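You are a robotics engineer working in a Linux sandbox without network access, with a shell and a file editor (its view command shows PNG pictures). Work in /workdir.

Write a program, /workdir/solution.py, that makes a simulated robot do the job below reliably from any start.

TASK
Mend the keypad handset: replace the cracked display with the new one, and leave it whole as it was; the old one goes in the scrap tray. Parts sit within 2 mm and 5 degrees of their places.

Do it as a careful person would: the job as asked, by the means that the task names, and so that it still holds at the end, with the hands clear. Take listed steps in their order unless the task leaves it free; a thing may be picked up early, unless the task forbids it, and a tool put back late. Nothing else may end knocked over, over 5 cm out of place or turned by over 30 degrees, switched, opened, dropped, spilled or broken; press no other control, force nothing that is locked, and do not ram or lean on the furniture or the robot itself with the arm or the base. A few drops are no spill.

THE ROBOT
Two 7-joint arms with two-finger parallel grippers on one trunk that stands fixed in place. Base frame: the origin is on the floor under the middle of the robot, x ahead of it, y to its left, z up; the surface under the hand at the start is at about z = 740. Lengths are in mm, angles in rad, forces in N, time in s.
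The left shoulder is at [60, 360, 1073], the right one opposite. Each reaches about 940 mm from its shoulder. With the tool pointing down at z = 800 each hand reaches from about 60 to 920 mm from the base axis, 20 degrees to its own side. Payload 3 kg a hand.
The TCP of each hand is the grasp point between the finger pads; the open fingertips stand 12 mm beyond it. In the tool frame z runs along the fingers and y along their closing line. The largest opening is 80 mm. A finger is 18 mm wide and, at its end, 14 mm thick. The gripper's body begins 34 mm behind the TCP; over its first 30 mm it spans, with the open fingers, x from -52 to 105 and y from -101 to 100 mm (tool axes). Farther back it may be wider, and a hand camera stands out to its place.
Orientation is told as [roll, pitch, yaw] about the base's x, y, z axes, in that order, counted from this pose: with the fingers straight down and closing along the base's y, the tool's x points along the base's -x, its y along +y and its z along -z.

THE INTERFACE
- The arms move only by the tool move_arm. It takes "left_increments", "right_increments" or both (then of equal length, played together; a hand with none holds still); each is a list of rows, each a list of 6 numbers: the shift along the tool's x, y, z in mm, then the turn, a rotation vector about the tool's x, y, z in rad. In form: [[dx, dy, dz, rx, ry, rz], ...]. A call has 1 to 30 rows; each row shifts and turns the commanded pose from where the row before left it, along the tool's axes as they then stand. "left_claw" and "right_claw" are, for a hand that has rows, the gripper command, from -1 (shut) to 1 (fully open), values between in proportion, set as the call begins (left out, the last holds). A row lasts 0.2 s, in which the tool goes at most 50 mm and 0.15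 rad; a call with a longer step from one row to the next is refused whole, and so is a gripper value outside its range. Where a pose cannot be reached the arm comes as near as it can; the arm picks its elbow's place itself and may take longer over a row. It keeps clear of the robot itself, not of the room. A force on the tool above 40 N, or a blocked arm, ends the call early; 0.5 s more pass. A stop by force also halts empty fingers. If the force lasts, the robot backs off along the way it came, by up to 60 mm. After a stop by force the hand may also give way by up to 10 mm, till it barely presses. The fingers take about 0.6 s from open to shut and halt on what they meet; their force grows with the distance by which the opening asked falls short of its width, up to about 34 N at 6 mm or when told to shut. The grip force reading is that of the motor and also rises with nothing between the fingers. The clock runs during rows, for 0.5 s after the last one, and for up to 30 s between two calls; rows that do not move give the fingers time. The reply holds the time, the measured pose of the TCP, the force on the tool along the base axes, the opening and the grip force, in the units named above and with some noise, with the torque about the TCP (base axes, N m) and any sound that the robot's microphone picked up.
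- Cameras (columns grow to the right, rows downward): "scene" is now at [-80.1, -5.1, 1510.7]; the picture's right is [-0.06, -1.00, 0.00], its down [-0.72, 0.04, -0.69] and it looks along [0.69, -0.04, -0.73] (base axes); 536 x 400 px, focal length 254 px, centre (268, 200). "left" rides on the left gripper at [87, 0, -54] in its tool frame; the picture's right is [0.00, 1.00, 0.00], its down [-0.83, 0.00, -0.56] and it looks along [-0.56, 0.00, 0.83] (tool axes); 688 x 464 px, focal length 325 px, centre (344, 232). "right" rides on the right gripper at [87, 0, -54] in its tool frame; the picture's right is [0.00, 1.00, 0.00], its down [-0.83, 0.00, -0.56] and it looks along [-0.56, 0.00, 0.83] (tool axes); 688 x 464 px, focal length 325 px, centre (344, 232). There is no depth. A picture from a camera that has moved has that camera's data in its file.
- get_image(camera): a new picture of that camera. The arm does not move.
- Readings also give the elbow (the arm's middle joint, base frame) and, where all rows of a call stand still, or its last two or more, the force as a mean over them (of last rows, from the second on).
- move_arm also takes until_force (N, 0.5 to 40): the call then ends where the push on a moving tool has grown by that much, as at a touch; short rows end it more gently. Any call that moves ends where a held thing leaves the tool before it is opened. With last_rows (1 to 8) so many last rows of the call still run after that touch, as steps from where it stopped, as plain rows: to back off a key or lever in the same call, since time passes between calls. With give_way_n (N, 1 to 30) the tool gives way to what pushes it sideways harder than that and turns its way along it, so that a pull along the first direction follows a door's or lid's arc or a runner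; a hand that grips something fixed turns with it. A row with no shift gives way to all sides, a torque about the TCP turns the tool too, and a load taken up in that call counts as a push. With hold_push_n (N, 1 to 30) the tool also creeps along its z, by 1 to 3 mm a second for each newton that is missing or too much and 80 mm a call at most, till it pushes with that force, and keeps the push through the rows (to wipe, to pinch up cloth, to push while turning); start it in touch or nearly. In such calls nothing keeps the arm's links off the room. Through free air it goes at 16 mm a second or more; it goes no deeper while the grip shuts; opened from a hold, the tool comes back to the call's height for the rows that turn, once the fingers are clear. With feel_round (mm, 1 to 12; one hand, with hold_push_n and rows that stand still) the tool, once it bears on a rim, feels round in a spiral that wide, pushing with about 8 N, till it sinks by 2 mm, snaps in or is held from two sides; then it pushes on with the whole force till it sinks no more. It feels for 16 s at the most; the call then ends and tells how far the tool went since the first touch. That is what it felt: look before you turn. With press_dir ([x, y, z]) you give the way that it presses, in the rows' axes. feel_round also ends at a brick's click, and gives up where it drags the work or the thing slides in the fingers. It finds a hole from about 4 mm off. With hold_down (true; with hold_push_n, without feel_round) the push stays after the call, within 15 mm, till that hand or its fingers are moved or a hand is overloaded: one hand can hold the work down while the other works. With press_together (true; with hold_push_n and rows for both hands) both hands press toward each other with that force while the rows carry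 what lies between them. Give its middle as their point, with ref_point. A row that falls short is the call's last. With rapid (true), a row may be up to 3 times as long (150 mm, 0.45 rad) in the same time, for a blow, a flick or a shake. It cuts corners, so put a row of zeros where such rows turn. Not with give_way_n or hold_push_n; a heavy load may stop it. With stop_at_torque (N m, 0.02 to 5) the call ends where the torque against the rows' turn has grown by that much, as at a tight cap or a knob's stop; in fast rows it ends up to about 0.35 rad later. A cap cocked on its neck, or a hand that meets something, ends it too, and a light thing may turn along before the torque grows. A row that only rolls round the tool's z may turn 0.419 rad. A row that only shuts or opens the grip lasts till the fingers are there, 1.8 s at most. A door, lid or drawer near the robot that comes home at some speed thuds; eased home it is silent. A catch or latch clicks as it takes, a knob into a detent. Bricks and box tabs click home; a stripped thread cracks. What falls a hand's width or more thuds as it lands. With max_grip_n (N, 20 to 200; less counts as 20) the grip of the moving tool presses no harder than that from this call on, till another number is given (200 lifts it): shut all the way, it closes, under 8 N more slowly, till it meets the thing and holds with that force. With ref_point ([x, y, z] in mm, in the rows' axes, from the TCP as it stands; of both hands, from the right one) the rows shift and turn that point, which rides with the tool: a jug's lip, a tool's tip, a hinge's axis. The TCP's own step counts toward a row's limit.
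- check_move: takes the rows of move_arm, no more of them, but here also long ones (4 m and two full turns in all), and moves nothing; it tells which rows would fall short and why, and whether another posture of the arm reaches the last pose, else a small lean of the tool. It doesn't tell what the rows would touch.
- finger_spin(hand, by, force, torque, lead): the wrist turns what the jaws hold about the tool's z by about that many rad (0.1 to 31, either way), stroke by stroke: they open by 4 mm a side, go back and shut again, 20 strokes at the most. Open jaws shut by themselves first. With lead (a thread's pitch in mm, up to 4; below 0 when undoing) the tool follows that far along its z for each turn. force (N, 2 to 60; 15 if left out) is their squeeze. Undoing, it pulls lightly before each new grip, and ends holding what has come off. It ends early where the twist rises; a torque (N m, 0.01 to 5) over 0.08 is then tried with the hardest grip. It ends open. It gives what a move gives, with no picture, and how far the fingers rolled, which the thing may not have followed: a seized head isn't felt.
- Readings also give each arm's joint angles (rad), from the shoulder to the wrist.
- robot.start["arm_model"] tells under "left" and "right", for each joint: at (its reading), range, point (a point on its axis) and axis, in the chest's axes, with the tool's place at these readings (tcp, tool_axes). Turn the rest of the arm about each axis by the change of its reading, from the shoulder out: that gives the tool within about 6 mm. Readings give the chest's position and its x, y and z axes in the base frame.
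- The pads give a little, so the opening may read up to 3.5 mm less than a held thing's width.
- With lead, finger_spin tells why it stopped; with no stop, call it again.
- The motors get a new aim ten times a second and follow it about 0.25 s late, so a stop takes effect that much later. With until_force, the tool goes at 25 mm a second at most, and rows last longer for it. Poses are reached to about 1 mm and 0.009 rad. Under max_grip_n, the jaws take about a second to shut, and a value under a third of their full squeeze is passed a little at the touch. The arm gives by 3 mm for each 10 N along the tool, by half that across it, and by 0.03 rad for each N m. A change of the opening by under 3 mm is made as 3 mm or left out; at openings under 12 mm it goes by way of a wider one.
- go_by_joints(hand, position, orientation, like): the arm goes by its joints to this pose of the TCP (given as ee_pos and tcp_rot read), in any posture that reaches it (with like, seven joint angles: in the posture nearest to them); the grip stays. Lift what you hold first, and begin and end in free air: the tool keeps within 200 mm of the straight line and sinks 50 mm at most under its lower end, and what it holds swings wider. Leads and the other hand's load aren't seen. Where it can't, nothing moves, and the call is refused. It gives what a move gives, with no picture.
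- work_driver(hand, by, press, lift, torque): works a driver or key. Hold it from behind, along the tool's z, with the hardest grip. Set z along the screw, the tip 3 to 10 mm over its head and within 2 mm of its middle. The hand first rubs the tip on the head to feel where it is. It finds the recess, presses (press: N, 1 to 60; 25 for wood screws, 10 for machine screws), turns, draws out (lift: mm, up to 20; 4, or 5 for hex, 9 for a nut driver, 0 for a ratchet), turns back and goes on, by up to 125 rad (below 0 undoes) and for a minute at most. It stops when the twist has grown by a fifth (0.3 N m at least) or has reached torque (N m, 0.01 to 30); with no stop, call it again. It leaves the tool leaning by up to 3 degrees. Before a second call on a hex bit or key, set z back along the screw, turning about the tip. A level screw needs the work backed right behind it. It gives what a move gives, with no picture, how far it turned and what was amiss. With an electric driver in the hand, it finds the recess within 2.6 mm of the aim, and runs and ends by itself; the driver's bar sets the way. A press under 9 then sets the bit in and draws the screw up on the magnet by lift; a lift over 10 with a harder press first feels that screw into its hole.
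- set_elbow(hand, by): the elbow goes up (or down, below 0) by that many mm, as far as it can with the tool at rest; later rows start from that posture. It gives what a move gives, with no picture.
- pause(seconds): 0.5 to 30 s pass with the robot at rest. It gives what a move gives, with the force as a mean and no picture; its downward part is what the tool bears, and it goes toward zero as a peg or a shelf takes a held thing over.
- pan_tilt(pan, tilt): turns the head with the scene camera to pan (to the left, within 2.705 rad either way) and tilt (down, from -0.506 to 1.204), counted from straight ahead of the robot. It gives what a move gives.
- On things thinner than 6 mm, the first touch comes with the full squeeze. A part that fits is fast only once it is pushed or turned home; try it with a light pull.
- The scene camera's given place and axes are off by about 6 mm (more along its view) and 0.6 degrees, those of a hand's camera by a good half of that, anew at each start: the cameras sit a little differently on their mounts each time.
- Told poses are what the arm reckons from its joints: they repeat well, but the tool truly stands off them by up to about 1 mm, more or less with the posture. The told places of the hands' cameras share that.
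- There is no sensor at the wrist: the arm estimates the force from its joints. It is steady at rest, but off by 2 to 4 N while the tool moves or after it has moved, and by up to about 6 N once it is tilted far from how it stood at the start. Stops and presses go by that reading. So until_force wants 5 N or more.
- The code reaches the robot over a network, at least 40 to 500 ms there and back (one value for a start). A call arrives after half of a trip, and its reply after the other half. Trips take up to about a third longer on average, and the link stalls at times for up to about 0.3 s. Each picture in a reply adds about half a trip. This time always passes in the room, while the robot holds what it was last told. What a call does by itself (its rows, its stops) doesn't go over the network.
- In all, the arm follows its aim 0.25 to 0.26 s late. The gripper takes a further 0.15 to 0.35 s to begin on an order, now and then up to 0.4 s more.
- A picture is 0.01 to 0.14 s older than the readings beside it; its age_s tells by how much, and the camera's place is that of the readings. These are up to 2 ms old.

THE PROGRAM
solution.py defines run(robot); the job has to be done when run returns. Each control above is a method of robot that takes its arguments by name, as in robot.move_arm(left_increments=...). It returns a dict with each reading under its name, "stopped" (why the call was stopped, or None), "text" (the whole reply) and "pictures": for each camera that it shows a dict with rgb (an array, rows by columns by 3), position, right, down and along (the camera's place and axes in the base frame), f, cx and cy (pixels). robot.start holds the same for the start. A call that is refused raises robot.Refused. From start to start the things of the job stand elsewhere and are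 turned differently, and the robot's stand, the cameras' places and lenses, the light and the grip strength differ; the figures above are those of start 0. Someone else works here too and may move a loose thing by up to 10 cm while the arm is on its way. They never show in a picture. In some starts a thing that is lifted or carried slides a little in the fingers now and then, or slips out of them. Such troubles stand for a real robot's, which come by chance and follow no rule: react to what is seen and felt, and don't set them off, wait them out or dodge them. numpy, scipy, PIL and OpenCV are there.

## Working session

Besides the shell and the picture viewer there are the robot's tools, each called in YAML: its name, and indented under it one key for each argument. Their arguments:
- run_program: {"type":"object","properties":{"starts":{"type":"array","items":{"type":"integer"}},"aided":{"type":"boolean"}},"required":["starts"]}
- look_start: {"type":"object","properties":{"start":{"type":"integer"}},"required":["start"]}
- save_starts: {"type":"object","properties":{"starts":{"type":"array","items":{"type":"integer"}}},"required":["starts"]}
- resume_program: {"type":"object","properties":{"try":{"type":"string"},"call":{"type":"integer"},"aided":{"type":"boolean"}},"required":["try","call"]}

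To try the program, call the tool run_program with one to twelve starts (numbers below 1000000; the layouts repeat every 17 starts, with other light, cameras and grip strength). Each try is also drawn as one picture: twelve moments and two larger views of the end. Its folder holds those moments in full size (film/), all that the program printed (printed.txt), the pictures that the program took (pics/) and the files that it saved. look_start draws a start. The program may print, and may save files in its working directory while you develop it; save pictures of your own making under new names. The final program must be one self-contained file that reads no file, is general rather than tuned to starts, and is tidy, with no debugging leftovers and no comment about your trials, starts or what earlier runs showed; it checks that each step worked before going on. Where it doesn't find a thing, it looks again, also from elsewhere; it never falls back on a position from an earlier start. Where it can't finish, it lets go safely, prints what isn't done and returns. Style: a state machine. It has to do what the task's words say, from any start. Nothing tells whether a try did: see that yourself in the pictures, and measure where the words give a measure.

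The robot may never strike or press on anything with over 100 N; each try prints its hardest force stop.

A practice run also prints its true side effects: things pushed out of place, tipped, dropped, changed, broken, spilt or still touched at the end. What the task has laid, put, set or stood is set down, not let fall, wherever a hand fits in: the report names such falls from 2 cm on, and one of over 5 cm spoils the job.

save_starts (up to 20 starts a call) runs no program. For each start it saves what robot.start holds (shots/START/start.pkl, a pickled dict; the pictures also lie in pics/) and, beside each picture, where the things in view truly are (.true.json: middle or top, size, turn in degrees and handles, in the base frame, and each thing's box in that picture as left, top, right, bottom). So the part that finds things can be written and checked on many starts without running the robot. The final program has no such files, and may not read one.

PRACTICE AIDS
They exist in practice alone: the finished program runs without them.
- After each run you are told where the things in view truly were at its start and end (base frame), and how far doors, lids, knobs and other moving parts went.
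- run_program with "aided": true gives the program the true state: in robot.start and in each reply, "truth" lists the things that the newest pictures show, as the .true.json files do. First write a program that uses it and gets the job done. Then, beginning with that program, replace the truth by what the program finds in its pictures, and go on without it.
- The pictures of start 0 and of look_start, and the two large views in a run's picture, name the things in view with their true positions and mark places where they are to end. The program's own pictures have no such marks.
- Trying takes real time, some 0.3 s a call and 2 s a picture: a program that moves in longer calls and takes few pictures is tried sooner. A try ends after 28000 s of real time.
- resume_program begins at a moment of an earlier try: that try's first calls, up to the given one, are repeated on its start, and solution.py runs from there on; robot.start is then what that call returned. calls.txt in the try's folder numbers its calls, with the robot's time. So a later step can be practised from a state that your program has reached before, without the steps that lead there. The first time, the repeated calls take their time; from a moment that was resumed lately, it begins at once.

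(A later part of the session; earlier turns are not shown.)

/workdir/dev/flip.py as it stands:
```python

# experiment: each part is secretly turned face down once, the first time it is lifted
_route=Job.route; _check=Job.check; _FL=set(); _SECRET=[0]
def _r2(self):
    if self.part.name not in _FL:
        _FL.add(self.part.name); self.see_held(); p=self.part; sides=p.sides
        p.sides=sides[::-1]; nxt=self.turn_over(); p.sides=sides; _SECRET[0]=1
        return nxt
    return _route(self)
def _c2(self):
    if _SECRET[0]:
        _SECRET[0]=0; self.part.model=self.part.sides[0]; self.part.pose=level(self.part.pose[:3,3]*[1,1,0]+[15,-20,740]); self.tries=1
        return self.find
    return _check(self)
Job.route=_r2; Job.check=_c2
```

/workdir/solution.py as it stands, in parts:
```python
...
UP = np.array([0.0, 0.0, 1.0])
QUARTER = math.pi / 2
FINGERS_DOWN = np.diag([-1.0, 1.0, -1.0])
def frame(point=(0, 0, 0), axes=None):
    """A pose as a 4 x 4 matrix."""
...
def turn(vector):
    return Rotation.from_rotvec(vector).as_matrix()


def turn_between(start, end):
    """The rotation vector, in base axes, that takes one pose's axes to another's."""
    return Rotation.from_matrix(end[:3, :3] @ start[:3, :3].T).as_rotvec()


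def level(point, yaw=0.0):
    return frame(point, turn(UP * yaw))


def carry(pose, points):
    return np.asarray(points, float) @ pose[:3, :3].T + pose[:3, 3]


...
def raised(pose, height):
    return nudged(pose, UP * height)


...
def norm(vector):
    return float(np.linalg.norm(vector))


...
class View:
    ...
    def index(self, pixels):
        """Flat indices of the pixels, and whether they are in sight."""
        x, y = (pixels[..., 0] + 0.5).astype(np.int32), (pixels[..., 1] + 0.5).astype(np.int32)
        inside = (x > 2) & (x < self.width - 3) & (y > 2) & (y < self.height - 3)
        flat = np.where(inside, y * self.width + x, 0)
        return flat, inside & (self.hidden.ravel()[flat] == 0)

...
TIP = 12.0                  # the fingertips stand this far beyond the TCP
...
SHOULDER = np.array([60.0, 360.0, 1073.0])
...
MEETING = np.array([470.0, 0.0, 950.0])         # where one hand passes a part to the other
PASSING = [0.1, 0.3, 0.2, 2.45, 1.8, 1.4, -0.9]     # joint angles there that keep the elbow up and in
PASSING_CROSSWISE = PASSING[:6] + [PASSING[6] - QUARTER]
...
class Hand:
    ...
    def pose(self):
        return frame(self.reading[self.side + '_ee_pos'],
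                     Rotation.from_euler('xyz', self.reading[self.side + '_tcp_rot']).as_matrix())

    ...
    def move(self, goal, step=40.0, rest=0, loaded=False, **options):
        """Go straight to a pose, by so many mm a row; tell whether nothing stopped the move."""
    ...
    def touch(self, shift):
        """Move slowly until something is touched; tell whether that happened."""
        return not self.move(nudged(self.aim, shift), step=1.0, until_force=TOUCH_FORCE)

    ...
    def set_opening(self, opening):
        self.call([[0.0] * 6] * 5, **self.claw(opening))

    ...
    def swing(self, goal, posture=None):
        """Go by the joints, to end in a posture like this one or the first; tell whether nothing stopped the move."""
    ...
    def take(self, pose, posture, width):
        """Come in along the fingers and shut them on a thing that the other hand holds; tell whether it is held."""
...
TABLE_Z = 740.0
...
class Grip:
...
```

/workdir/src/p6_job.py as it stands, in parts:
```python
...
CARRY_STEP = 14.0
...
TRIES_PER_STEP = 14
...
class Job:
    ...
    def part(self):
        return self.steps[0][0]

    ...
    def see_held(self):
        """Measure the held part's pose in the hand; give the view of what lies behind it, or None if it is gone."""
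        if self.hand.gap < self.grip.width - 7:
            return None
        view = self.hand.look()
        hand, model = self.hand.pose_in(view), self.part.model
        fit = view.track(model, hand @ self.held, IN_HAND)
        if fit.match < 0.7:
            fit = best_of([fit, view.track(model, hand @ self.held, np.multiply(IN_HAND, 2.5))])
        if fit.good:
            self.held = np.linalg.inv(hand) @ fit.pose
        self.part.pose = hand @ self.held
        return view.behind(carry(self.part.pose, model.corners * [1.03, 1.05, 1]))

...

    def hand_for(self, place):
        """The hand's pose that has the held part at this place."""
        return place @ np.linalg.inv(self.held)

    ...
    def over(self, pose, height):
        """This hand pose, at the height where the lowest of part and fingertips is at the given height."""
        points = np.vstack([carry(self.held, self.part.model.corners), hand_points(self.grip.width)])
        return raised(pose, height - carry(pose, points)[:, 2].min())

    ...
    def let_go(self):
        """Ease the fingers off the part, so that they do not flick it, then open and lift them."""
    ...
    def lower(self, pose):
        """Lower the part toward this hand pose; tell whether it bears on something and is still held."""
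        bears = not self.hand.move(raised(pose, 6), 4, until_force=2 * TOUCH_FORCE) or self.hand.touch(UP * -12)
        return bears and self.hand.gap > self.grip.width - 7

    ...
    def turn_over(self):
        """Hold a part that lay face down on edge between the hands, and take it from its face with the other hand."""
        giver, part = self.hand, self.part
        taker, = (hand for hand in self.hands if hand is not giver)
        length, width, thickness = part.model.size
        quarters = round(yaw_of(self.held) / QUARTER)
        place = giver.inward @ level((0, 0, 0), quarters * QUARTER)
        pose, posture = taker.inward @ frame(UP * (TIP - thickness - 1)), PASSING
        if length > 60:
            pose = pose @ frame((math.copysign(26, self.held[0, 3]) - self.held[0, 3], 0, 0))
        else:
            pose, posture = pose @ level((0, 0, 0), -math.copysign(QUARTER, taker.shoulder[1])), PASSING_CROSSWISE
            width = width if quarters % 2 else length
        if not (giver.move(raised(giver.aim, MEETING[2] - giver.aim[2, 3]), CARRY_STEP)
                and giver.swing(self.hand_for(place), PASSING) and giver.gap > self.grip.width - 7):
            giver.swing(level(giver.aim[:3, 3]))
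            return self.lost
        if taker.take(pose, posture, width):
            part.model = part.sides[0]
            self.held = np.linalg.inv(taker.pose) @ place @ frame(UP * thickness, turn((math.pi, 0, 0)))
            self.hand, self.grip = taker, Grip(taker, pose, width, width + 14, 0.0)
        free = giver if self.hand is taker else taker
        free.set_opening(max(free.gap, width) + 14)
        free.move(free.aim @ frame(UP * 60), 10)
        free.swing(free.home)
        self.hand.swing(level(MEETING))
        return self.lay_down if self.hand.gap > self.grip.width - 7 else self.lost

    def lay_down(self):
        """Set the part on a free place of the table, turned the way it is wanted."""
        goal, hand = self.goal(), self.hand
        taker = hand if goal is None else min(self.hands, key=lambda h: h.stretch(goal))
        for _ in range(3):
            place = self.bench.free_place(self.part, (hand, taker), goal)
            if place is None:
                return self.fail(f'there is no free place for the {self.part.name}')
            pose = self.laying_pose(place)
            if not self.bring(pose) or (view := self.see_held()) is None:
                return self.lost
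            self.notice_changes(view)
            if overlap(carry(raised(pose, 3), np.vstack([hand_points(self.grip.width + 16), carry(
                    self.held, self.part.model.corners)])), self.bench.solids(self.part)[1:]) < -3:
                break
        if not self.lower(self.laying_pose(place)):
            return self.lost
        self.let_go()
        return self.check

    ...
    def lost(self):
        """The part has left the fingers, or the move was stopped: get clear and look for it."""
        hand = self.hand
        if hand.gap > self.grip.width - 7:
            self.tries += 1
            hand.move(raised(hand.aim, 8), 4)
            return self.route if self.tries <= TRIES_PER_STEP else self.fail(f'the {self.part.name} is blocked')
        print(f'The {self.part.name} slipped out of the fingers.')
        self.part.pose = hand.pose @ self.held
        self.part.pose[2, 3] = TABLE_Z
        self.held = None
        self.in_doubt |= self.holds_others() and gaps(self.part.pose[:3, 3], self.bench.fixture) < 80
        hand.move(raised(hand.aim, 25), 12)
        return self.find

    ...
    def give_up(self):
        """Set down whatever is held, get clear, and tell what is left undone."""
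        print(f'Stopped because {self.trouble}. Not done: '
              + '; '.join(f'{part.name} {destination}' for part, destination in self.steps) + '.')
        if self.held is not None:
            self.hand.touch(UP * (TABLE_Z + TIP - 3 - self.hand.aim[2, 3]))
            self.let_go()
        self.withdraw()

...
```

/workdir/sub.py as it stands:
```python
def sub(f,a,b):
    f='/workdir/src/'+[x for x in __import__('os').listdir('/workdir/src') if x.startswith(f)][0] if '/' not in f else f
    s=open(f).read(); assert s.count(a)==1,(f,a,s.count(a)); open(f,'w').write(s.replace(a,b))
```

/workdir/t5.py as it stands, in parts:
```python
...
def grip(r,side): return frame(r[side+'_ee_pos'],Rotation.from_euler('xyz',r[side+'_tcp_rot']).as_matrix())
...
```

```bash
cd /workdir; python st.py 027; for s in 0 1 5 7 9; do echo == $s; grep -n "go_by_joints" runs/027_start$s/calls.txt | tail -2 | cut -c1-330; grep -B0 -A8 "STATE turn_over" runs/027_start$s/log.txt | tail -9 | cut -c1-190; done
```

```text
027_start0 t 169.6  | cov:cGOTf | key:fcGO GIVEUP
027_start1 t 129.3  | cov:cGOTf | key:fcGO GIVEUP
027_start2 t 734.4  | cov:cGOTf | key:fcGO!LOSTfcGT!LOSTf | frm:fcGOTf | old:fcGO!LOSTfcGTfcGS | new:fcGO!LOSTfcGT?fcGlv | frm:fcGOTcGlvP | key:fcGlv | cov:fcGOTcGlvP DONE
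027_start5 t 80.5  | cov:cGO GIVEUP
027_start7 t 159.9  | cov:cGOTf | key:fcGO GIVEUP
027_start9 t 80.2  | cov:cGO GIVEUP
== 0
63:63 118.6 s go_by_joints
71:71 134.3 s go_by_joints
STATE turn_over keypad onto the table tries 1 mis 0 cpu 11
      mv l 11  t 107.8 [637.7, -85.3, 949.3] [-0.3  0.3  0. ] F [-1.2, 0.1, -1.6] gap 36.7 el 205 
      mv elbow left [213.1, 276.9, 1350.1] [469.5, 14.4, 950.3] None time: 112.2 left_ee_pos: [469.5, 14.4, 950.3] left_tcp_rot: [-1.571, -0.3, -0.005] left_contact_forc
      mv r 5 {'right_claw': 0.5} t 113.8 [370.2, -360.1, 1092.8] [-0.1  0.2  0. ] F [0.8, 2.4, -1.4] gap 59.3 el -355 
      mv elbow right [214.9, -302.1, 1354.0] [470.0, -66.6, 949.8] None time: 118.6 left_ee_pos: [469.4, 14.2, 950.2] left_tcp_rot: [-1.571, -0.3, -0.007] left_contact_forc
      mv r 6  t 120.4 [469.6, -20.8, 950.0] [ -90.6  -72.8 -179.5] F [-0.6, 3.5, -0.5] gap 59.3 el -286 
      mv r 6 {'until_force': 10.0} t 122.2 [470.2, -7.3, 950.0] [ -90.6  -72.8 -179.5] F [-4.4, 1.9, -2.0] gap 59.3 el -280 
      mv r 5 {'right_claw': 0.18} t 123.9 [470.2, -7.3, 950.0] [ -90.6  -72.8 -179.5] F [-4.3, 1.7, -2.1] gap 47.4 el -280 
      mv r 5 {'right_claw': 0.07} t 125.7 [470.0, -7.3, 950.0] [ -90.6  -72.8 -179.5] F [-4.3, 1.7, -1.5] gap 45.1 el -280 
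== 1
27:27 57.2 s go_by_joints
28:28 61.8 s go_by_joints
STATE turn_over keypad onto the table tries 1 mis 0 cpu 9
      mv l 11  t 104.2 [588.3, -33.7, 950.2] [-0.4  0.2 -0.1] F [-2.0, -1.6, -0.5] gap 36.8 el 238 
STATE give_up keypad onto the table tries 1 mis 0 cpu 9
      mv l 30 {'until_force': 5.0} t 111.2 [588.4, -34.2, 920.8] [-0.5  0.2 -0.1] F [-1.2, 2.1, 0.8] gap 36.8 el 234 
      mv l 30 {'until_force': 5.0} t 117.5 [588.4, -34.1, 893.8] [-0.5  0.2 -0.1] F [-0.5, -3.4, -0.4] gap 36.8 el 227 stopped in row 28 (left hand): the force on the tool changed by as much
      mv l 5 {'left_claw': -0.03} t 119.2 [588.4, -34.1, 893.9] [-0.5  0.2 -0.1] F [-0.5, -3.5, -0.4] gap 38.8 el 227  heard: thud
      mv l 5 {'left_claw': 0.17} t 121.1 [588.4, -34.1, 893.9] [-0.5  0.2 -0.1] F [-0.5, -3.6, -0.3] gap 46.8 el 227 
      mv l 3  t 122.5 [588.3, -34.2, 904.0] [-0.5  0.1 -0.1] F [-1.3, -0.4, -1.3] gap 46.8 el 230 
      mv l 4  t 124.0 [588.5, -34.4, 925.7] [-0.5  0.1 -0.1] F [0.7, 0.5, -1.8] gap 46.8 el 235 
== 5
STATE turn_over front cover onto the table tries 1 mis 0 cpu 4
      mv l 12  t 28.8 [713.6, 15.5, 950.3] [-0.1  0.1 -0.4] F [0.0, 0.2, 0.5] gap 47.5 el 250 
STATE give_up front cover onto the table tries 1 mis 0 cpu 4
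      mv l 30 {'until_force': 5.0} t 35.6 [713.2, 15.0, 920.3] [-0.1  0.1 -0.4] F [-0.5, 0.0, 1.1] gap 47.5 el 247 
      mv l 30 {'until_force': 5.0} t 42.3 [714.0, 14.6, 889.6] [-0.1  0.1 -0.4] F [0.5, 0.7, 1.3] gap 47.5 el 244 
      mv l 30 {'until_force': 5.0} t 48.9 [713.8, 14.8, 859.8] [-0.1  0.1 -0.4] F [0.1, 1.2, 1.2] gap 47.5 el 240 
      mv l 30 {'until_force': 5.0} t 55.6 [713.6, 14.6, 830.4] [-0.1  0.1 -0.4] F [1.4, 1.2, 1.6] gap 47.5 el 238 
      mv l 30 {'until_force': 5.0} t 62.3 [713.8, 14.4, 800.3] [-0.1  0.1 -0.4] F [1.2, -1.0, 1.1] gap 47.5 el 235 
      mv l 30 {'until_force': 5.0} t 67.1 [713.9, 14.1, 783.9] [-0.1  0.1 -0.4] F [-0.7, 0.3, 1.7] gap 47.5 el 232 stopped in row 21 (left hand): the force on the tool changed by as much as 
== 7
54:54 109.1 s go_by_joints
62:62 124.5 s go_by_joints
STATE turn_over keypad onto the table tries 1 mis 0 cpu 9
      mv r 11  t 98.3 [687.3, 64.4, 950.0] [-0.5  0.4 -0.3] F [0.7, 2.7, -2.0] gap 37.0 el -201 
      mv elbow right [212.1, -277.0, 1350.0] [469.6, -13.7, 949.7] None time: 102.7 left_ee_pos: [370.1, 360.0, 1092.9] left_tcp_rot: [-0.003, 0.002, 0.0] left_contact_forc
      mv l 5 {'left_claw': 0.5} t 104.2 [370.1, 360.1, 1092.9] [-0.2  0.1  0. ] F [-0.4, 0.0, -0.3] gap 61.5 el 356 
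      mv elbow left [213.8, 299.9, 1355.0] [469.5, 66.7, 950.0] None time: 109.1 left_ee_pos: [469.5, 66.7, 950.0] left_tcp_rot: [1.573, -1.272, -3.14] left_contact_forc
      mv l 6  t 110.9 [469.7, 20.6, 950.2] [ 90.  -72.9 180. ] F [-0.5, 3.1, -0.3] gap 61.5 el 285 
      mv l 6 {'until_force': 10.0} t 112.6 [470.3, 6.9, 950.0] [  90.   -72.9 -179.9] F [-0.7, 3.5, 1.3] gap 61.5 el 280 
      mv l 5 {'left_claw': 0.18} t 114.4 [470.3, 6.9, 950.1] [  90.   -72.9 -179.9] F [-1.1, 3.8, 1.3] gap 46.6 el 280 
      mv l 5 {'left_claw': 0.07} t 116.0 [470.0, 6.9, 950.0] [  89.9  -72.9 -179.9] F [-1.4, 3.7, 0.9] gap 45.1 el 280 
== 9
STATE turn_over front cover onto the table tries 1 mis 0 cpu 5
      mv r 12  t 29.2 [712.9, -35.4, 949.7] [-0.2  0.4  0.1] F [0.4, -0.4, -2.2] gap 47.2 el -255 
STATE give_up front cover onto the table tries 1 mis 0 cpu 5
      mv r 30 {'until_force': 5.0} t 36.0 [713.1, -35.5, 920.5] [-0.2  0.4  0.1] F [-0.8, -0.2, -1.9] gap 47.2 el -253 
      mv r 30 {'until_force': 5.0} t 42.7 [712.4, -35.2, 890.4] [-0.2  0.4  0.1] F [-0.2, 0.1, -4.1] gap 47.2 el -250 
      mv r 30 {'until_force': 5.0} t 49.3 [712.2, -34.8, 860.9] [-0.2  0.4  0.1] F [-0.9, 0.3, -0.9] gap 47.2 el -247 
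      mv r 30 {'until_force': 5.0} t 56.0 [712.0, -34.9, 830.5] [-0.2  0.4  0.1] F [-0.1, 0.7, -1.3] gap 47.2 el -244 
      mv r 30 {'until_force': 5.0} t 62.7 [712.0, -35.4, 800.3] [-0.2  0.4  0.1] F [0.9, 0.7, -1.9] gap 47.2 el -240 
      mv r 30 {'until_force': 5.0} t 67.5 [712.8, -35.2, 784.1] [-0.2  0.4  0.1] F [0.6, -0.3, -1.7] gap 47.2 el -238 stopped in row 21 (right hand): the force on the tool changed by as much
```

```bash
cd /workdir; grep -A22 "STATE turn_over keypad" runs/027_start0/log.txt | tail -14 | cut -c1-150; cat > ik2.py <<'E'
from dv import *
from scipy.optimize import least_squares
r=pickle.load(open(sorted(glob.glob('shots/*/start.pkl'))[0],'rb'))
def model(side): return r['arm_model'][side]
J=lambda side: [dict(at=a,range=b,point=c,axis=d) for a,b,c,d in zip(*(model(side)[k] for k in ('at','range','point','axis')))]
def fk(side,q):
    m=model(side); T=np.eye(4); el=None
    for i,(j,a) in enumerate(zip(J(side),q)):
        p=np.array(j['point'],float); R=turn(np.array(j['axis'],float)*(a-j['at']))
        if i==3: el=carry(T,p)+[0,0,1073.1]
        T=T@frame(p-R@p,R)
    A=np.array(m['tool_axes'],float).T
    H=T@frame(m['tcp'],A@FINGERS_DOWN); H[2,3]+=1073.1
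    return H,el
def ik(side,G,like):
    lo,hi=np.array([j['range'] for j in J(side)]).T
    def res(q):
        H,el=fk(side,q); return np.r_[(H-G)[:3,3],300*turn_between(H,G),0.5*(q-like)]
    return least_squares(res,np.clip(like,lo+.01,hi-.01),bounds=(lo,hi)).x
def path(side,a,b):
    P=np.array([fk(side,a+(b-a)*t)[0][:3,3] for t in np.linspace(0,1,21)])
    d=P[-1]-P[0]; t=np.clip((P-P[0])@d/max(1e-6,d@d),0,1)
    return 'sink %.0f dev %.0f miny %.0f maxy %.0f'%(min(P[0,2],P[-1,2])-P[:,2].min(),np.linalg.norm(P-P[0]-np.outer(t,d),axis=1).max(),P[:,1].min(),P[:,1].max())
if __name__=='__main__':
  for side,s in (('left',1),('right',-1)):
    q0=np.array(r[side+'_joint angles']); print(side,q0,[j['range'] for j in J(side)])
    inward=frame(MEETING, turn((0,-0.3,0))@turn((-s*QUARTER,0,0)))
    home=level(SHOULDER*(1,s,1)+(310,0,20))
    for nm,G,like in (('par',inward@frame(UP*10),PASSING),('cross',inward@level(UP*8,-s*QUARTER),PASSING_CROSSWISE)):
        qp=ik(side,G,np.array(like)); print(nm,qp.round(2))
        for z in (950,1000,1050):
          for y in (0,100,200):
            ql=ik(side,level((470,s*y,z)),q0); print('  level',z,y,ql.round(2),path(side,ql,qp))
        qb=ik(side,G@frame(UP*60),np.array(like)); print('  home',path(side,qb,ik(side,home,q0)))
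E
cp solution.py /tmp/sol_keep.py; python ik2.py
```

```text
      mv r 5 {'right_claw': -1.0} t 127.3 [470.0, -7.3, 949.9] [ -90.6  -72.8 -179.5] F [-4.2, 1.7, -1.2] gap 44.9 el -280 
      mv l 5 {'left_claw': 0.5} t 129.3 [469.4, 14.2, 950.2] [-90.  -17.2  -0.3] F [-1.5, -2.3, -3.7] gap 59.8 el 276 
      mv l 6  t 131.1 [469.8, 74.4, 949.5] [-90.  -17.3  -0.3] F [-0.7, -2.0, -2.3] gap 59.8 el 299 
      mv elbow left [-107.0, 355.8, 1354.0] [369.6, 360.3, 1093.2] None time: 134.3 left_ee_pos: [369.6, 360.3, 1093.2] left_tcp_rot: [-0.003, 0.002, 
STATE give_up keypad onto the table tries 1 mis 0 cpu 11
      mv r 30 {'until_force': 5.0} t 140.9 [470.5, -6.6, 918.8] [ -90.6  -72.8 -179.5] F [-0.6, 3.3, -0.2] gap 44.9 el -265 
      mv r 30 {'until_force': 5.0} t 147.5 [470.2, -6.8, 887.1] [ -90.6  -72.8 -179.5] F [-1.4, 3.9, 0.0] gap 44.9 el -254 
      mv r 30 {'until_force': 5.0} t 154.1 [470.7, -7.0, 855.6] [ -90.6  -72.8 -179.5] F [-2.2, 4.2, -0.4] gap 44.9 el -246 
      mv r 30 {'until_force': 5.0} t 156.8 [470.9, -7.1, 847.9] [-90.  -72.8 179.9] F [-1.3, 2.7, 1.7] gap 44.9 el -244 stopped in row 10 (right hand)
      mv r 5 {'right_claw': 0.18} t 158.3 [470.8, -7.2, 847.9] [-89.5 -72.8 179.5] F [-1.2, 3.3, 0.2] gap 46.8 el -243 
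      mv r 5 {'right_claw': 0.37} t 160.1 [470.8, -7.2, 847.9] [-89.5 -72.8 179.5] F [-1.3, 3.1, 0.0] gap 54.7 el -243 
      mv r 3  t 161.3 [470.5, -17.3, 847.8] [-89.5 -72.8 179.5] F [0.5, 3.7, -0.1] gap 54.7 el -247 
      mv r 4  t 162.7 [470.6, -17.7, 869.9] [-89.5 -72.8 179.5] F [-1.2, 3.1, -2.0] gap 54.7 el -255 
      mv r 1  t 163.4 [470.6, -16.6, 879.5] [-89.5 -72.8 179.4] F [-0.4, 2.6, -1.5] gap 54.7 el -257 
left [ 0.272 -0.003  0.086  2.185  0.     0.958  0.36 ] [[-2.86234, 2.86234], [-1.72788, 1.72788], [-2.86234, 2.86234], [0.10472, 3.03687], [-2.86234, 2.86234], [-0.57596, 3.12414], [-3.64774, 2.07694]]
par [ 0.15  0.31  0.21  2.42  1.87  1.37 -1.5 ]
  level 950 0 [ 0.5   0.16  0.23  2.21 -0.05  0.78  0.76] sink 48 dev 88 miny 0 maxy 27
  level 950 100 [ 0.38 -0.01  0.19  2.42  0.    0.73  0.56] sink 47 dev 86 miny 9 maxy 103
  level 950 200 [ 0.28 -0.13  0.09  2.57  0.02  0.7   0.36] sink 46 dev 79 miny 10 maxy 200
  level 1000 0 [ 0.47  0.08  0.25  2.17 -0.02  0.9   0.74] sink 18 dev 75 miny -4 maxy 18
  level 1000 100 [ 0.37 -0.09  0.2   2.38  0.02  0.86  0.55] sink 16 dev 77 miny 8 maxy 100
  level 1000 200 [ 0.29 -0.23  0.09  2.52  0.03  0.85  0.35] sink 15 dev 71 miny 10 maxy 200
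  level 1050 0 [ 0.46  0.02  0.26  2.11 -0.    1.02  0.72] sink 0 dev 70 miny -9 maxy 10
  level 1050 100 [ 0.36 -0.16  0.2   2.31  0.04  0.99  0.54] sink 0 dev 67 miny 7 maxy 100
  level 1050 200 [ 0.29 -0.3   0.08  2.45  0.03  0.99  0.35] sink 0 dev 61 miny 10 maxy 200
  home sink 0 dev 42 miny 70 maxy 360
cross [ 0.16  0.31  0.21  2.42  1.88  1.37 -3.07]
  level 950 0 [ 0.5   0.16  0.23  2.21 -0.05  0.78  0.76] sink 48 dev 88 miny -1 maxy 26
  level 950 100 [ 0.38 -0.01  0.19  2.42  0.    0.73  0.56] sink 47 dev 86 miny 8 maxy 102
  level 950 200 [ 0.28 -0.13  0.09  2.57  0.02  0.7   0.36] sink 46 dev 79 miny 8 maxy 200
  level 1000 0 [ 0.47  0.08  0.25  2.17 -0.02  0.9   0.74] sink 18 dev 75 miny -5 maxy 17
  level 1000 100 [ 0.37 -0.09  0.2   2.38  0.02  0.86  0.55] sink 16 dev 77 miny 7 maxy 100
  level 1000 200 [ 0.29 -0.23  0.09  2.52  0.03  0.85  0.35] sink 14 dev 71 miny 8 maxy 200
  level 1050 0 [ 0.46  0.02  0.26  2.11 -0.    1.02  0.72] sink 0 dev 70 miny -10 maxy 8
  level 1050 100 [ 0.36 -0.16  0.2   2.31  0.04  0.99  0.54] sink 0 dev 67 miny 5 maxy 100
  level 1050 200 [ 0.29 -0.3   0.08  2.45  0.03  0.99  0.35] sink 0 dev 61 miny 8 maxy 200
  home sink 0 dev 41 miny 68 maxy 360
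right [ 8.200e-02 -1.200e-02  7.000e-02  2.225e+00  2.000e-03  9.290e-01
  1.520e-01] [[-2.86234, 2.86234], [-1.72788, 1.72788], [-2.86234, 2.86234], [0.10472, 3.03687], [-2.86234, 2.86234], [-0.57596, 3.12414], [-3.64774, 2.07694]]
par [ 0.15  0.31  0.21  2.42  1.87  1.37 -1.5 ]
  level 950 0 [ 0.43  0.16  0.29  2.21 -0.06  0.78  0.77] sink 47 dev 88 miny -27 maxy -0
  level 950 100 [ 0.29 -0.01  0.28  2.42  0.    0.73  0.56] sink 46 dev 85 miny -102 maxy -9
  level 950 200 [ 0.18 -0.13  0.19  2.57  0.04  0.7   0.34] sink 44 dev 78 miny -200 maxy -10
  level 1000 0 [ 0.4   0.08  0.33  2.17 -0.03  0.9   0.74] sink 17 dev 75 miny -17 maxy 4
  level 1000 100 [ 0.27 -0.1   0.29  2.38  0.04  0.86  0.54] sink 14 dev 76 miny -100 maxy -8
  level 1000 200 [ 0.18 -0.23  0.19  2.52  0.06  0.85  0.33] sink 12 dev 69 miny -200 maxy -10
  level 1050 0 [ 0.37  0.02  0.35  2.11 -0.01  1.02  0.73] sink 0 dev 70 miny -10 maxy 9
  level 1050 100 [ 0.26 -0.17  0.29  2.31  0.06  0.99  0.52] sink 0 dev 65 miny -100 maxy -6
  level 1050 200 [ 0.18 -0.3   0.18  2.45  0.07  0.99  0.32] sink 0 dev 58 miny -200 maxy -10
  home sink 0 dev 38 miny -360 maxy -70
cross [ 0.16  0.31  0.21  2.42  1.88  1.37 -3.07]
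  level 950 0 [ 0.43  0.16  0.29  2.21 -0.06  0.78  0.77] sink 47 dev 88 miny -26 maxy 1
  level 950 100 [ 0.29 -0.01  0.28  2.42  0.    0.73  0.56] sink 46 dev 85 miny -102 maxy -7
  level 950 200 [ 0.18 -0.13  0.19  2.57  0.04  0.7   0.34] sink 44 dev 78 miny -200 maxy -8
  level 1000 0 [ 0.4   0.08  0.33  2.17 -0.03  0.9   0.74] sink 17 dev 75 miny -17 maxy 6
  level 1000 100 [ 0.27 -0.1   0.29  2.38  0.04  0.86  0.54] sink 14 dev 76 miny -100 maxy -6
  level 1000 200 [ 0.18 -0.23  0.19  2.52  0.06  0.85  0.33] sink 12 dev 69 miny -200 maxy -8
  level 1050 0 [ 0.37  0.02  0.35  2.11 -0.01  1.02  0.73] sink 0 dev 70 miny -8 maxy 11
  level 1050 100 [ 0.26 -0.17  0.29  2.31  0.06  0.99  0.52] sink 0 dev 65 miny -100 maxy -5
  level 1050 200 [ 0.18 -0.3   0.18  2.45  0.07  0.99  0.32] sink 0 dev 58 miny -200 maxy -8
  home sink 0 dev 38 miny -360 maxy -68
```

```bash
cd /workdir; grep -A20 "STATE turn_over keypad" runs/027_start2/log.txt | head -22 | cut -c1-210; echo; grep -A20 "STATE turn_over cracked" runs/027_start2/log.txt | head -22 | cut -c1-210;  grep -A20 "STATE turn_over new" runs/027_start2/log.txt | head -22 | cut -c1-210
```

```text
STATE turn_over keypad onto the table tries 1 mis 0 cpu 8
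      mv l 11  t 95.3 [686.8, -35.4, 949.1] [ 0.   0.2 -0.1] F [-0.4, -0.5, -0.4] gap 37.0 el 220 
      mv elbow left [233.9, 239.1, 1322.1] [587.7, -24.9, 908.1] stopped (left hand): the held thing left the tool; the commanded pose is now the measured one time: 97.6 left_ee_pos: [587.7, -24.9, 908.1] left_
      mv elbow left [239.9, 226.9, 1310.9] [587.7, -25.0, 908.1] None time: 99.3 left_ee_pos: [587.7, -25.0, 908.1] left_tcp_rot: [-0.003, -0.004, 0.003] left_contact_for
STATE lost keypad onto the table tries 1 mis 0 cpu 8
      mv l 3  t 100.4 [587.7, -25.1, 933.1] [-0.3 -0.2  0.1] F [-0.9, -0.9, -2.5] gap 0.0 el 231 
STATE find keypad onto the table tries 1 mis 0 cpu 8
      mv l 4 {'left_claw': 1.0} t 101.8 [549.3, -24.9, 880.1] [ 0.2 -0.1  0.1] F [-1.9, -0.7, -0.3] gap 79.9 el 225 
    pic 8 left
        TRUTH keypad [598.0, -48.0, 746.0] 11.0 9
        TRUTH front cover [517.0, -34.0, 744.0] 181.0 180
    spot keypad True [597.76 -48.22 743.85 | 1.8 8.4 11.3] m0.95 s1.00 n26 
STATE judge keypad onto the table tries 1 mis 0 cpu 11
STATE choose_grip keypad onto the table tries 1 mis 0 cpu 11
    grip ('left', '[599.81 -48.24 757.40 | 1.8 8.4 11.3]', 38, 50, np.float64(0.2), 623)
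      mv l 3 {'left_claw': 0.25} t 105.5 [600.3, -48.4, 820.4] [ 1.9  8.7 11.3] F [-2.7, -0.5, 0.3] gap 50.2 el 195 
      mv l 5 {'left_claw': 0.25} t 107.1 [599.8, -48.1, 789.1] [ 1.8  8.6 11.2] F [-0.7, 0.0, 2.0] gap 50.2 el 190 
    pic 9 left
    spot keypad True [596.96 -48.10 743.96 | 1.2 8.8 10.9] m0.92 s1.00 n1 
    grip ('left', '[599.08 -48.00 757.50 | 1.2 8.8 10.9]', 38, 50, np.float64(0.2), 622)
STATE grasp keypad onto the table tries 2 mis 0 cpu 11

STATE turn_over cracked display into the scrap tray tries 1 mis 0 cpu 18
      mv l 12  t 233.2 [736.3, -35.5, 950.8] [-0.3 -5.  -0.3] F [-1.6, 1.3, -2.3] gap 37.0 el 221 
      mv elbow left [258.0, 238.0, 1301.9] [616.4, -48.9, 906.5] stopped (left hand): the held thing left the tool; the commanded pose is now the measured one time: 235.7 left_ee_pos: [616.4, -48.9, 906.5] left
      mv elbow left [262.2, 214.9, 1283.9] [616.4, -49.1, 906.5] None time: 237.7 left_ee_pos: [616.4, -49.1, 906.5] left_tcp_rot: [0.002, -0.002, -0.002] left_contact_fo
STATE lost cracked display into the scrap tray tries 1 mis 0 cpu 18
      mv l 3  t 238.9 [616.7, -49.1, 931.7] [ 0.  -0.1 -0.1] F [-1.6, 1.1, -0.4] gap 0.0 el 219 
STATE find cracked display into the scrap tray tries 1 mis 0 cpu 18
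      mv l 4 {'left_claw': 1.0} t 240.2 [577.2, -48.8, 879.8] [0.1 0.  0. ] F [0.3, -1.3, 0.6] gap 79.9 el 215 
    pic 21 left
        TRUTH front cover [517.0, -33.0, 744.0] 181.0 180
        TRUTH cracked display [544.0, -83.0, 742.0] 97.0 0
    spot cracked display True [544.07 -83.29 739.61 | -0.5 0.4 97.2] m0.93 s1.00 n26 
STATE judge cracked display into the scrap tray tries 1 mis 0 cpu 21
STATE choose_grip cracked display into the scrap tray tries 1 mis 0 cpu 21
    grip ('right', '[544.03 -83.21 752.61 | -0.1 0.4 97.2]', np.float64(38.0), np.float64(50.0), np.float64(18.3), 483)
      mv l 15 {'left_claw': 1.0} t 248.3 [369.3, 360.1, 1092.6] [0.1 0.  0. ] F [-0.2, -2.3, 0.8] gap 79.9 el 425 
      mv r 14 {'right_claw': 0.25} t 251.7 [544.8, -83.5, 819.4] [ 0.4  0.5 97.2] F [0.2, -0.5, -0.6] gap 50.2 el -231 
      mv r 5 {'right_claw': 0.25} t 253.3 [544.1, -83.7, 785.0] [-0.2  0.5 97. ] F [0.7, 0.1, 0.6] gap 50.2 el -220 
    pic 22 right
    spot cracked display True [543.31 -81.91 740.53 | 0.2 -0.1 97.6] m0.91 s1.00 n1 
    spot keypad True [549.06 -139.13 740.26 | -0.1 0.5 0.4] m0.93 s1.00 n1 
STATE turn_over new display into the handset tries 1 mis 0 cpu 30
      mv r 13  t 355.8 [727.1, -208.2, 951.2] [ -0.1   0.4 -19.8] F [1.2, -1.4, -0.3] gap 37.0 el -201 
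      mv elbow right [198.0, -242.0, 1344.0] [556.5, -64.0, 899.4] stopped (right hand): the held thing left the tool; the commanded pose is now the measured one time: 358.2 left_ee_pos: [369.7, 360.1, 1092.6] 
      mv elbow right [215.0, -269.0, 1346.0] [556.5, -64.5, 899.3] None time: 360.8 left_ee_pos: [369.8, 360.5, 1092.5] left_tcp_rot: [-0.003, 0.002, 0.0] left_contact_forc
STATE lost new display into the handset tries 1 mis 0 cpu 30
      mv r 3  t 361.9 [556.8, -64.3, 924.0] [-0.1  0.2  0.1] F [0.0, -0.3, -0.7] gap 0.0 el -275 
STATE find new display into the handset tries 1 mis 0 cpu 30
      mv r 4 {'right_claw': 1.0} t 363.3 [518.5, -64.3, 880.2] [ 0.  -0.1  0. ] F [1.2, -0.7, 0.5] gap 79.9 el -271 
    pic 35 right
        TRUTH new display [542.0, -45.0, 748.0] 11.0 12
        TRUTH front cover [517.0, -33.0, 744.0] 180.0 180
    spot new display True [541.78 -44.04 745.02 | -11.0 1.0 10.5] m1.00 s1.00 n26 
STATE judge new display into the handset tries 1 mis 0 cpu 33
STATE choose_grip new display into the handset tries 1 mis 0 cpu 33
    grip ('right', '[544.34 -56.29 761.02 | 1.0 -5.2 100.7]', np.float64(46.0), np.float64(58.0), np.float64(29.8), 492)
      mv r 14 {'right_claw': 0.45} t 370.5 [544.6, -55.9, 819.5] [  1.2  -5.3 100.8] F [0.6, -1.0, -0.2] gap 57.8 el -295 
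      mv r 4 {'right_claw': 0.45} t 371.9 [544.3, -55.9, 792.8] [  1.2  -5.3 100.6] F [0.7, -0.9, -0.5] gap 57.8 el -290 
    pic 36 right
    spot new display True [541.46 -44.29 746.12 | -11.8 1.5 10.4] m0.99 s1.00 n1 
    grip ('right', '[544.16 -56.62 761.51 | 1.5 -5.2 100.8]', np.float64(46.0), np.float64(58.0), np.float64(27.8), 494)
STATE grasp new display into the handset tries 2 mis 0 cpu 35
```

```bash
cd /workdir; python - <<'E'
from sub import sub
sub('p4','''PASSING = [0.1''','''ALOFT = level(MEETING + UP * 100)               # where a hand begins and ends its swing to that place
PASSING = [0.1''')
s=open('src/p6_job.py').read()
a=s.index('        if not (giver.move(raised(giver.aim, MEETING[2]')
b=s.index('    def lay_down(self)')
s=s[:a]+'''        if not (giver.move(raised(giver.aim, 60), CARRY_STEP) and giver.move(ALOFT, CARRY_STEP)):
            return self.lost
        if giver.swing(self.hand_for(place), PASSING) and self.holding():
            if taker.take(pose, posture, width):
                part.model = part.sides[0]
                self.held = np.linalg.inv(taker.pose) @ place @ frame(UP * thickness, turn((math.pi, 0, 0)))
                self.hand, self.grip = taker, Grip(taker, pose, width, width + 14, 0.0)
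            free = giver if self.hand is taker else taker
            free.set_opening(max(free.gap, width) + 14)
            free.move(free.aim @ frame(UP * 60), 10)
            free.swing(free.home)
        while not self.hand.swing(ALOFT) and self.tries <= TRIES_PER_STEP:
            self.tries += 1
        return self.lay_down if self.holding() else self.lost

'''+s[b:]
s=s.replace('''        if self.hand.gap < self.grip.width - 7:
            return None''','''        if not self.holding():
            return None''')
s=s.replace('return bears and self.hand.gap > self.grip.width - 7','return bears and self.holding()')
s=s.replace('''        if hand.gap > self.grip.width - 7:
            self.tries += 1''','''        if self.holding():
            self.tries += 1''')
s=s.replace('''    def hand_for(self, place):''','''    def holding(self):
        """Whether the fingers still stand as far apart as the part is wide."""
        return self.hand.gap > self.grip.width - 7

    def hand_for(self, place):''')
s=s.replace('''        if self.held is not None:
            self.hand.touch(UP * (TABLE_Z + TIP - 3 - self.hand.aim[2, 3]))
            self.let_go()''','''        if self.held is not None:
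            self.lower(self.over(self.hand.aim, TABLE_Z))
            self.let_go()''')
open('src/p6_job.py','w').write(s)
E
grep -n "width - 7" src/*.py; cat src/p*.py dev/wrap.py dev/flip.py > solution.py; python -m py_compile solution.py
```

```text
src/p6_job.py:172:        return self.hand.gap > self.grip.width - 7
```

run_program:
  starts: [0,1,5,7,9,12]
  aided: true

```text
start 0: the program ran to its end; ended at 165 s after 83 calls; force stops 0; side effects: none; picture: runs/028_start0/film.png
truly, at the start (base frame, mm): new display middle [522.0, -187.0, 756.0], turned -56.0 degrees; keypad middle [638.0, -85.0, 776.0], turned -90.0 degrees; phone body middle [664.0, -85.0, 767.0], turned -90.0 degrees; display frame middle [664.0, -85.0, 772.0], turned -90.0 degrees; front cover middle [664.0, -85.0, 773.0], turned -90.0 degrees; cracked display middle [688.0, -85.0, 771.0], turned -90.0 degrees; scrap tray top [649.0, 185.0, 744.0], turned -90.0 degrees; red parts board middle [522.0, -187.0, 747.0], turned -56.0 degrees; scrap tray middle [649.0, 185.0, 753.0], turned -90.0 degrees; leaflet middle [912.0, -117.0, 873.0], turned -86.0 degrees
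truly, at the end (base frame, mm): new display middle [522.0, -187.0, 756.0], turned -56.0 degrees; keypad middle [383.0, 68.0, 742.0], turned -156.0 degrees; phone body middle [664.0, -85.0, 767.0], turned -90.0 degrees; display frame middle [664.0, -85.0, 772.0], turned -90.0 degrees; front cover middle [468.0, -41.0, 744.0], turned 90.0 degrees; cracked display middle [688.0, -85.0, 771.0], turned -90.0 degrees; scrap tray top [649.0, 185.0, 744.0], turned -90.0 degrees; red parts board middle [522.0, -187.0, 747.0], turned -56.0 degrees
Stopped because a move was refused (it found no way there; nothing moved). Not done: keypad onto the table; display frame onto the table; cracked display into the scrap tray; new display into the handset; display frame into the handset; keypad into the handset; front cover into the handset.

start 1: the program ran to its end; ended at 164 s after 75 calls; force stops 0; side effects: none; picture: runs/028_start1/film.png
truly, at the start (base frame, mm): new display middle [583.0, -180.0, 756.0], turned -105.0 degrees; keypad middle [588.0, -35.0, 776.0], turned -90.0 degrees; phone body middle [614.0, -35.0, 767.0], turned -90.0 degrees; display frame middle [614.0, -35.0, 772.0], turned -90.0 degrees; front cover middle [614.0, -35.0, 773.0], turned -90.0 degrees; cracked display middle [638.0, -35.0, 771.0], turned -90.0 degrees; scrap tray top [599.0, 235.0, 744.0], turned -90.0 degrees; scrap tray middle [599.0, 235.0, 753.0], turned -90.0 degrees; red parts board middle [583.0, -180.0, 747.0], turned -105.0 degrees; leaflet middle [855.0, -120.0, 873.0], turned -106.0 degrees
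truly, at the end (base frame, mm): new display middle [583.0, -180.0, 756.0], turned -105.0 degrees; keypad middle [440.0, 85.0, 742.0], turned -126.0 degrees; phone body middle [614.0, -35.0, 767.0], turned -90.0 degrees; display frame middle [614.0, -35.0, 772.0], turned -90.0 degrees; front cover middle [418.0, -37.0, 744.0], turned 90.0 degrees; cracked display middle [638.0, -35.0, 771.0], turned -90.0 degrees; scrap tray top [599.0, 235.0, 744.0], turned -90.0 degrees; scrap tray middle [599.0, 235.0, 753.0], turned -90.0 degrees; red parts board middle [583.0, -180.0, 747.0], turned -105.0 degrees
Stopped because a move was refused (it found no way there; nothing moved). Not done: keypad onto the table; display frame onto the table; cracked display into the scrap tray; new display into the handset; display frame into the handset; keypad into the handset; front cover into the handset.

start 5: the program ran to its end; ended at 159 s after 74 calls; force stops 0; side effects: none; picture: runs/028_start5/film.png
truly, at the start (base frame, mm): new display middle [641.0, -189.0, 756.0], turned -88.0 degrees; keypad middle [688.0, 15.0, 776.0], turned -90.0 degrees; phone body middle [714.0, 15.0, 767.0], turned -90.0 degrees; display frame middle [714.0, 15.0, 772.0], turned -90.0 degrees; front cover middle [714.0, 15.0, 773.0], turned -90.0 degrees; cracked display middle [738.0, 15.0, 771.0], turned -90.0 degrees; scrap tray top [699.0, 285.0, 744.0], turned -90.0 degrees; red parts board middle [641.0, -189.0, 747.0], turned -88.0 degrees; scrap tray middle [699.0, 285.0, 753.0], turned -90.0 degrees
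truly, at the end (base frame, mm): new display middle [641.0, -189.0, 756.0], turned -88.0 degrees; keypad middle [498.0, -48.0, 742.0], turned 173.0 degrees; phone body middle [714.0, 15.0, 767.0], turned -90.0 degrees; display frame middle [714.0, 15.0, 772.0], turned -90.0 degrees; front cover middle [517.0, 16.0, 744.0], turned 90.0 degrees; cracked display middle [738.0, 15.0, 771.0], turned -90.0 degrees; scrap tray top [699.0, 285.0, 744.0], turned -90.0 degrees
Stopped because a move was refused (it found no way there; nothing moved). Not done: keypad onto the table; display frame onto the table; cracked display into the scrap tray; new display into the handset; display frame into the handset; keypad into the handset; front cover into the handset.

start 7: the program ran to its end; ended at 267 s after 133 calls; force stops 0; side effects: none; picture: runs/028_start7/film.png
truly, at the start (base frame, mm): new display middle [574.0, 1.0, 756.0], turned -69.0 degrees; keypad middle [688.0, 65.0, 776.0], turned -90.0 degrees; phone body middle [714.0, 65.0, 767.0], turned -90.0 degrees; display frame middle [714.0, 65.0, 772.0], turned -90.0 degrees; front cover middle [714.0, 65.0, 773.0], turned -90.0 degrees; cracked display middle [738.0, 65.0, 771.0], turned -90.0 degrees; scrap tray top [699.0, 335.0, 744.0], turned -90.0 degrees; red parts board middle [574.0, 1.0, 747.0], turned -69.0 degrees; scrap tray middle [699.0, 335.0, 753.0], turned -90.0 degrees
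truly, at the end (base frame, mm): new display middle [574.0, 1.0, 756.0], turned -69.0 degrees; keypad middle [404.0, 25.0, 742.0], turned 108.0 degrees; phone body middle [714.0, 65.0, 767.0], turned -90.0 degrees; display frame middle [519.0, 139.0, 743.0], turned -90.0 degrees; front cover middle [727.0, -86.0, 744.0], turned 90.0 degrees; cracked display middle [473.0, 2.0, 759.0], turned -85.0 degrees; scrap tray top [699.0, 335.0, 744.0], turned -90.0 degrees
The keypad slipped out of the fingers.
Stopped because a move was refused (it found no way there; nothing moved). Not done: cracked display into the scrap tray; new display into the handset; display frame into the handset; keypad into the handset; front cover into the handset.

start 9: the program ran to its end; ended at 160 s after 74 calls; force stops 0; side effects: none; picture: runs/028_start9/film.png
truly, at the start (base frame, mm): new display middle [671.0, -251.0, 756.0], turned -69.0 degrees; keypad middle [688.0, -35.0, 776.0], turned -90.0 degrees; phone body middle [714.0, -35.0, 767.0], turned -90.0 degrees; display frame middle [714.0, -35.0, 772.0], turned -90.0 degrees; front cover middle [714.0, -35.0, 773.0], turned -90.0 degrees; cracked display middle [738.0, -35.0, 771.0], turned -90.0 degrees; scrap tray top [699.0, 235.0, 744.0], turned -90.0 degrees; scrap tray middle [699.0, 235.0, 753.0], turned -90.0 degrees; red parts board middle [671.0, -251.0, 747.0], turned -69.0 degrees
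truly, at the end (base frame, mm): new display middle [671.0, -251.0, 756.0], turned -69.0 degrees; keypad middle [412.0, 34.0, 742.0], turned 85.0 degrees; phone body middle [714.0, -35.0, 767.0], turned -90.0 degrees; display frame middle [714.0, -35.0, 772.0], turned -90.0 degrees; front cover middle [517.0, -36.0, 744.0], turned 90.0 degrees; cracked display middle [738.0, -35.0, 771.0], turned -90.0 degrees; scrap tray top [699.0, 235.0, 744.0], turned -90.0 degrees
Stopped because a move was refused (it found no way there; nothing moved). Not done: keypad onto the table; display frame onto the table; cracked display into the scrap tray; new display into the handset; display frame into the handset; keypad into the handset; front cover into the handset.

start 12: the program ran to its end; ended at 155 s after 74 calls; force stops 0; side effects: none; picture: runs/028_start12/film.png
truly, at the start (base frame, mm): new display middle [792.0, -151.0, 756.0], turned -99.0 degrees; keypad middle [738.0, 15.0, 776.0], turned -90.0 degrees; phone body middle [764.0, 15.0, 767.0], turned -90.0 degrees; display frame middle [764.0, 15.0, 772.0], turned -90.0 degrees; front cover middle [764.0, 15.0, 773.0], turned -90.0 degrees; cracked display middle [788.0, 15.0, 771.0], turned -90.0 degrees; scrap tray top [749.0, 285.0, 744.0], turned -90.0 degrees; scrap tray middle [749.0, 285.0, 753.0], turned -90.0 degrees; red parts board middle [792.0, -151.0, 747.0], turned -99.0 degrees
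truly, at the end (base frame, mm): new display middle [792.0, -151.0, 756.0], turned -99.0 degrees; keypad middle [472.0, -62.0, 742.0], turned 118.0 degrees; phone body middle [764.0, 15.0, 767.0], turned -90.0 degrees; display frame middle [764.0, 15.0, 772.0], turned -90.0 degrees; front cover middle [569.0, 16.0, 744.0], turned 90.0 degrees; cracked display middle [788.0, 15.0, 771.0], turned -90.0 degrees; scrap tray top [749.0, 285.0, 744.0], turned -90.0 degrees
Stopped because a move was refused (it found no way there; nothing moved). Not done: keypad onto the table; display frame onto the table; cracked display into the scrap tray; new display into the handset; display frame into the handset; keypad into the handset; front cover into the handset.
```

```bash
cd /workdir; python - <<'E'
from sub import sub
sub('p4','''    def picture(self):''','''    def swing_back(self, goal):
        """Come back from the meeting of the hands: roll the wrist straight, then swing to this pose."""
        for _ in range(3):
            if self.move(frame(self.aim[:3, 3], self.inward[:3, :3])) and self.swing(goal):
                break

    def picture(self):''')
sub('p6','''            free.swing(free.home)
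        while not self.hand.swing(ALOFT) and self.tries <= TRIES_PER_STEP:
            self.tries += 1
''','''            free.swing_back(free.home)
        self.hand.swing_back(ALOFT)
''')
E
cat src/p*.py dev/wrap.py dev/flip.py > solution.py; python -m py_compile solution.py
```

```text
(no output)
```

run_program:
  starts: [0,1,5,7]
  aided: true

```text
start 0: the program ran to its end; ended at 1137 s after 618 calls; force stops 0; side effects: none; picture: runs/029_start0/film.png
truly, at the start (base frame, mm): new display middle [522.0, -187.0, 756.0], turned -56.0 degrees; keypad middle [638.0, -85.0, 776.0], turned -90.0 degrees; phone body middle [664.0, -85.0, 767.0], turned -90.0 degrees; display frame middle [664.0, -85.0, 772.0], turned -90.0 degrees; front cover middle [664.0, -85.0, 773.0], turned -90.0 degrees; cracked display middle [688.0, -85.0, 771.0], turned -90.0 degrees; scrap tray top [649.0, 185.0, 744.0], turned -90.0 degrees; red parts board middle [522.0, -187.0, 747.0], turned -56.0 degrees; scrap tray middle [649.0, 185.0, 753.0], turned -90.0 degrees; leaflet middle [912.0, -117.0, 873.0], turned -86.0 degrees
truly, at the end (base frame, mm): new display middle [688.0, -85.0, 771.0], turned -90.0 degrees; keypad middle [638.0, -86.0, 776.0], turned -88.0 degrees; phone body middle [664.0, -85.0, 767.0], turned -90.0 degrees; display frame middle [664.0, -85.0, 772.0], turned -88.0 degrees; front cover middle [664.0, -85.0, 773.0], turned -88.0 degrees; cracked display middle [653.0, 186.0, 746.0], turned -90.0 degrees; scrap tray top [649.0, 185.0, 744.0], turned -90.0 degrees; red parts board middle [522.0, -187.0, 747.0], turned -56.0 degrees
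The new display is in, the handset is shut, and the cracked display lies in the scrap tray.

start 1: the program ran to its end; ended at 1136 s after 572 calls; force stops 0; side effects: none; picture: runs/029_start1/film.png
truly, at the start (base frame, mm): new display middle [583.0, -180.0, 756.0], turned -105.0 degrees; keypad middle [588.0, -35.0, 776.0], turned -90.0 degrees; phone body middle [614.0, -35.0, 767.0], turned -90.0 degrees; display frame middle [614.0, -35.0, 772.0], turned -90.0 degrees; front cover middle [614.0, -35.0, 773.0], turned -90.0 degrees; cracked display middle [638.0, -35.0, 771.0], turned -90.0 degrees; scrap tray top [599.0, 235.0, 744.0], turned -90.0 degrees; scrap tray middle [599.0, 235.0, 753.0], turned -90.0 degrees; red parts board middle [583.0, -180.0, 747.0], turned -105.0 degrees; leaflet middle [855.0, -120.0, 873.0], turned -106.0 degrees
truly, at the end (base frame, mm): 
The new display slipped out of the fingers.
The new display slipped out of the fingers.
The keypad slipped out of the fingers.
The new display is in, the handset is shut, and the cracked display lies in the scrap tray.

start 5: the program ran to its end; ended at 1180 s after 593 calls; force stops 0; side effects: none; picture: runs/029_start5/film.png
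truly, at the start (base frame, mm): new display middle [641.0, -189.0, 756.0], turned -88.0 degrees; keypad middle [688.0, 15.0, 776.0], turned -90.0 degrees; phone body middle [714.0, 15.0, 767.0], turned -90.0 degrees; display frame middle [714.0, 15.0, 772.0], turned -90.0 degrees; front cover middle [714.0, 15.0, 773.0], turned -90.0 degrees; cracked display middle [738.0, 15.0, 771.0], turned -90.0 degrees; scrap tray top [699.0, 285.0, 744.0], turned -90.0 degrees; red parts board middle [641.0, -189.0, 747.0], turned -88.0 degrees; scrap tray middle [699.0, 285.0, 753.0], turned -90.0 degrees
truly, at the end (base frame, mm): new display middle [738.0, 15.0, 771.0], turned -90.0 degrees; keypad middle [688.0, 15.0, 776.0], turned -90.0 degrees; phone body middle [714.0, 15.0, 767.0], turned -90.0 degrees; display frame middle [714.0, 15.0, 772.0], turned -90.0 degrees; front cover middle [714.0, 15.0, 773.0], turned -90.0 degrees; cracked display middle [710.0, 285.0, 746.0], turned 95.0 degrees; scrap tray top [699.0, 285.0, 744.0], turned -90.0 degrees
The new display is in, the handset is shut, and the cracked display lies in the scrap tray.

start 7: the program ran to its end; ended at 1164 s after 628 calls; force stops 0; side effects: kp display old on the floor; kp display old was dropped, not set down; picture: runs/029_start7/film.png
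truly, at the start (base frame, mm): new display middle [574.0, 1.0, 756.0], turned -69.0 degrees; keypad middle [688.0, 65.0, 776.0], turned -90.0 degrees; phone body middle [714.0, 65.0, 767.0], turned -90.0 degrees; display frame middle [714.0, 65.0, 772.0], turned -90.0 degrees; front cover middle [714.0, 65.0, 773.0], turned -90.0 degrees; cracked display middle [738.0, 65.0, 771.0], turned -90.0 degrees; scrap tray top [699.0, 335.0, 744.0], turned -90.0 degrees; red parts board middle [574.0, 1.0, 747.0], turned -69.0 degrees; scrap tray middle [699.0, 335.0, 753.0], turned -90.0 degrees
truly, at the end (base frame, mm): new display middle [738.0, 65.0, 771.0], turned -90.0 degrees; keypad middle [688.0, 64.0, 776.0], turned -89.0 degrees; phone body middle [714.0, 65.0, 767.0], turned -90.0 degrees; display frame middle [714.0, 65.0, 772.0], turned -89.0 degrees; front cover middle [714.0, 65.0, 773.0], turned -89.0 degrees; cracked display middle [338.0, 142.0, 2.0], turned 86.0 degrees; scrap tray top [699.0, 335.0, 744.0], turned -90.0 degrees
The cracked display slipped out of the fingers.
The keypad slipped out of the fingers.
The keypad slipped out of the fingers.
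The new display is in, the handset is shut, and the cracked display lies in the scrap tray.
```

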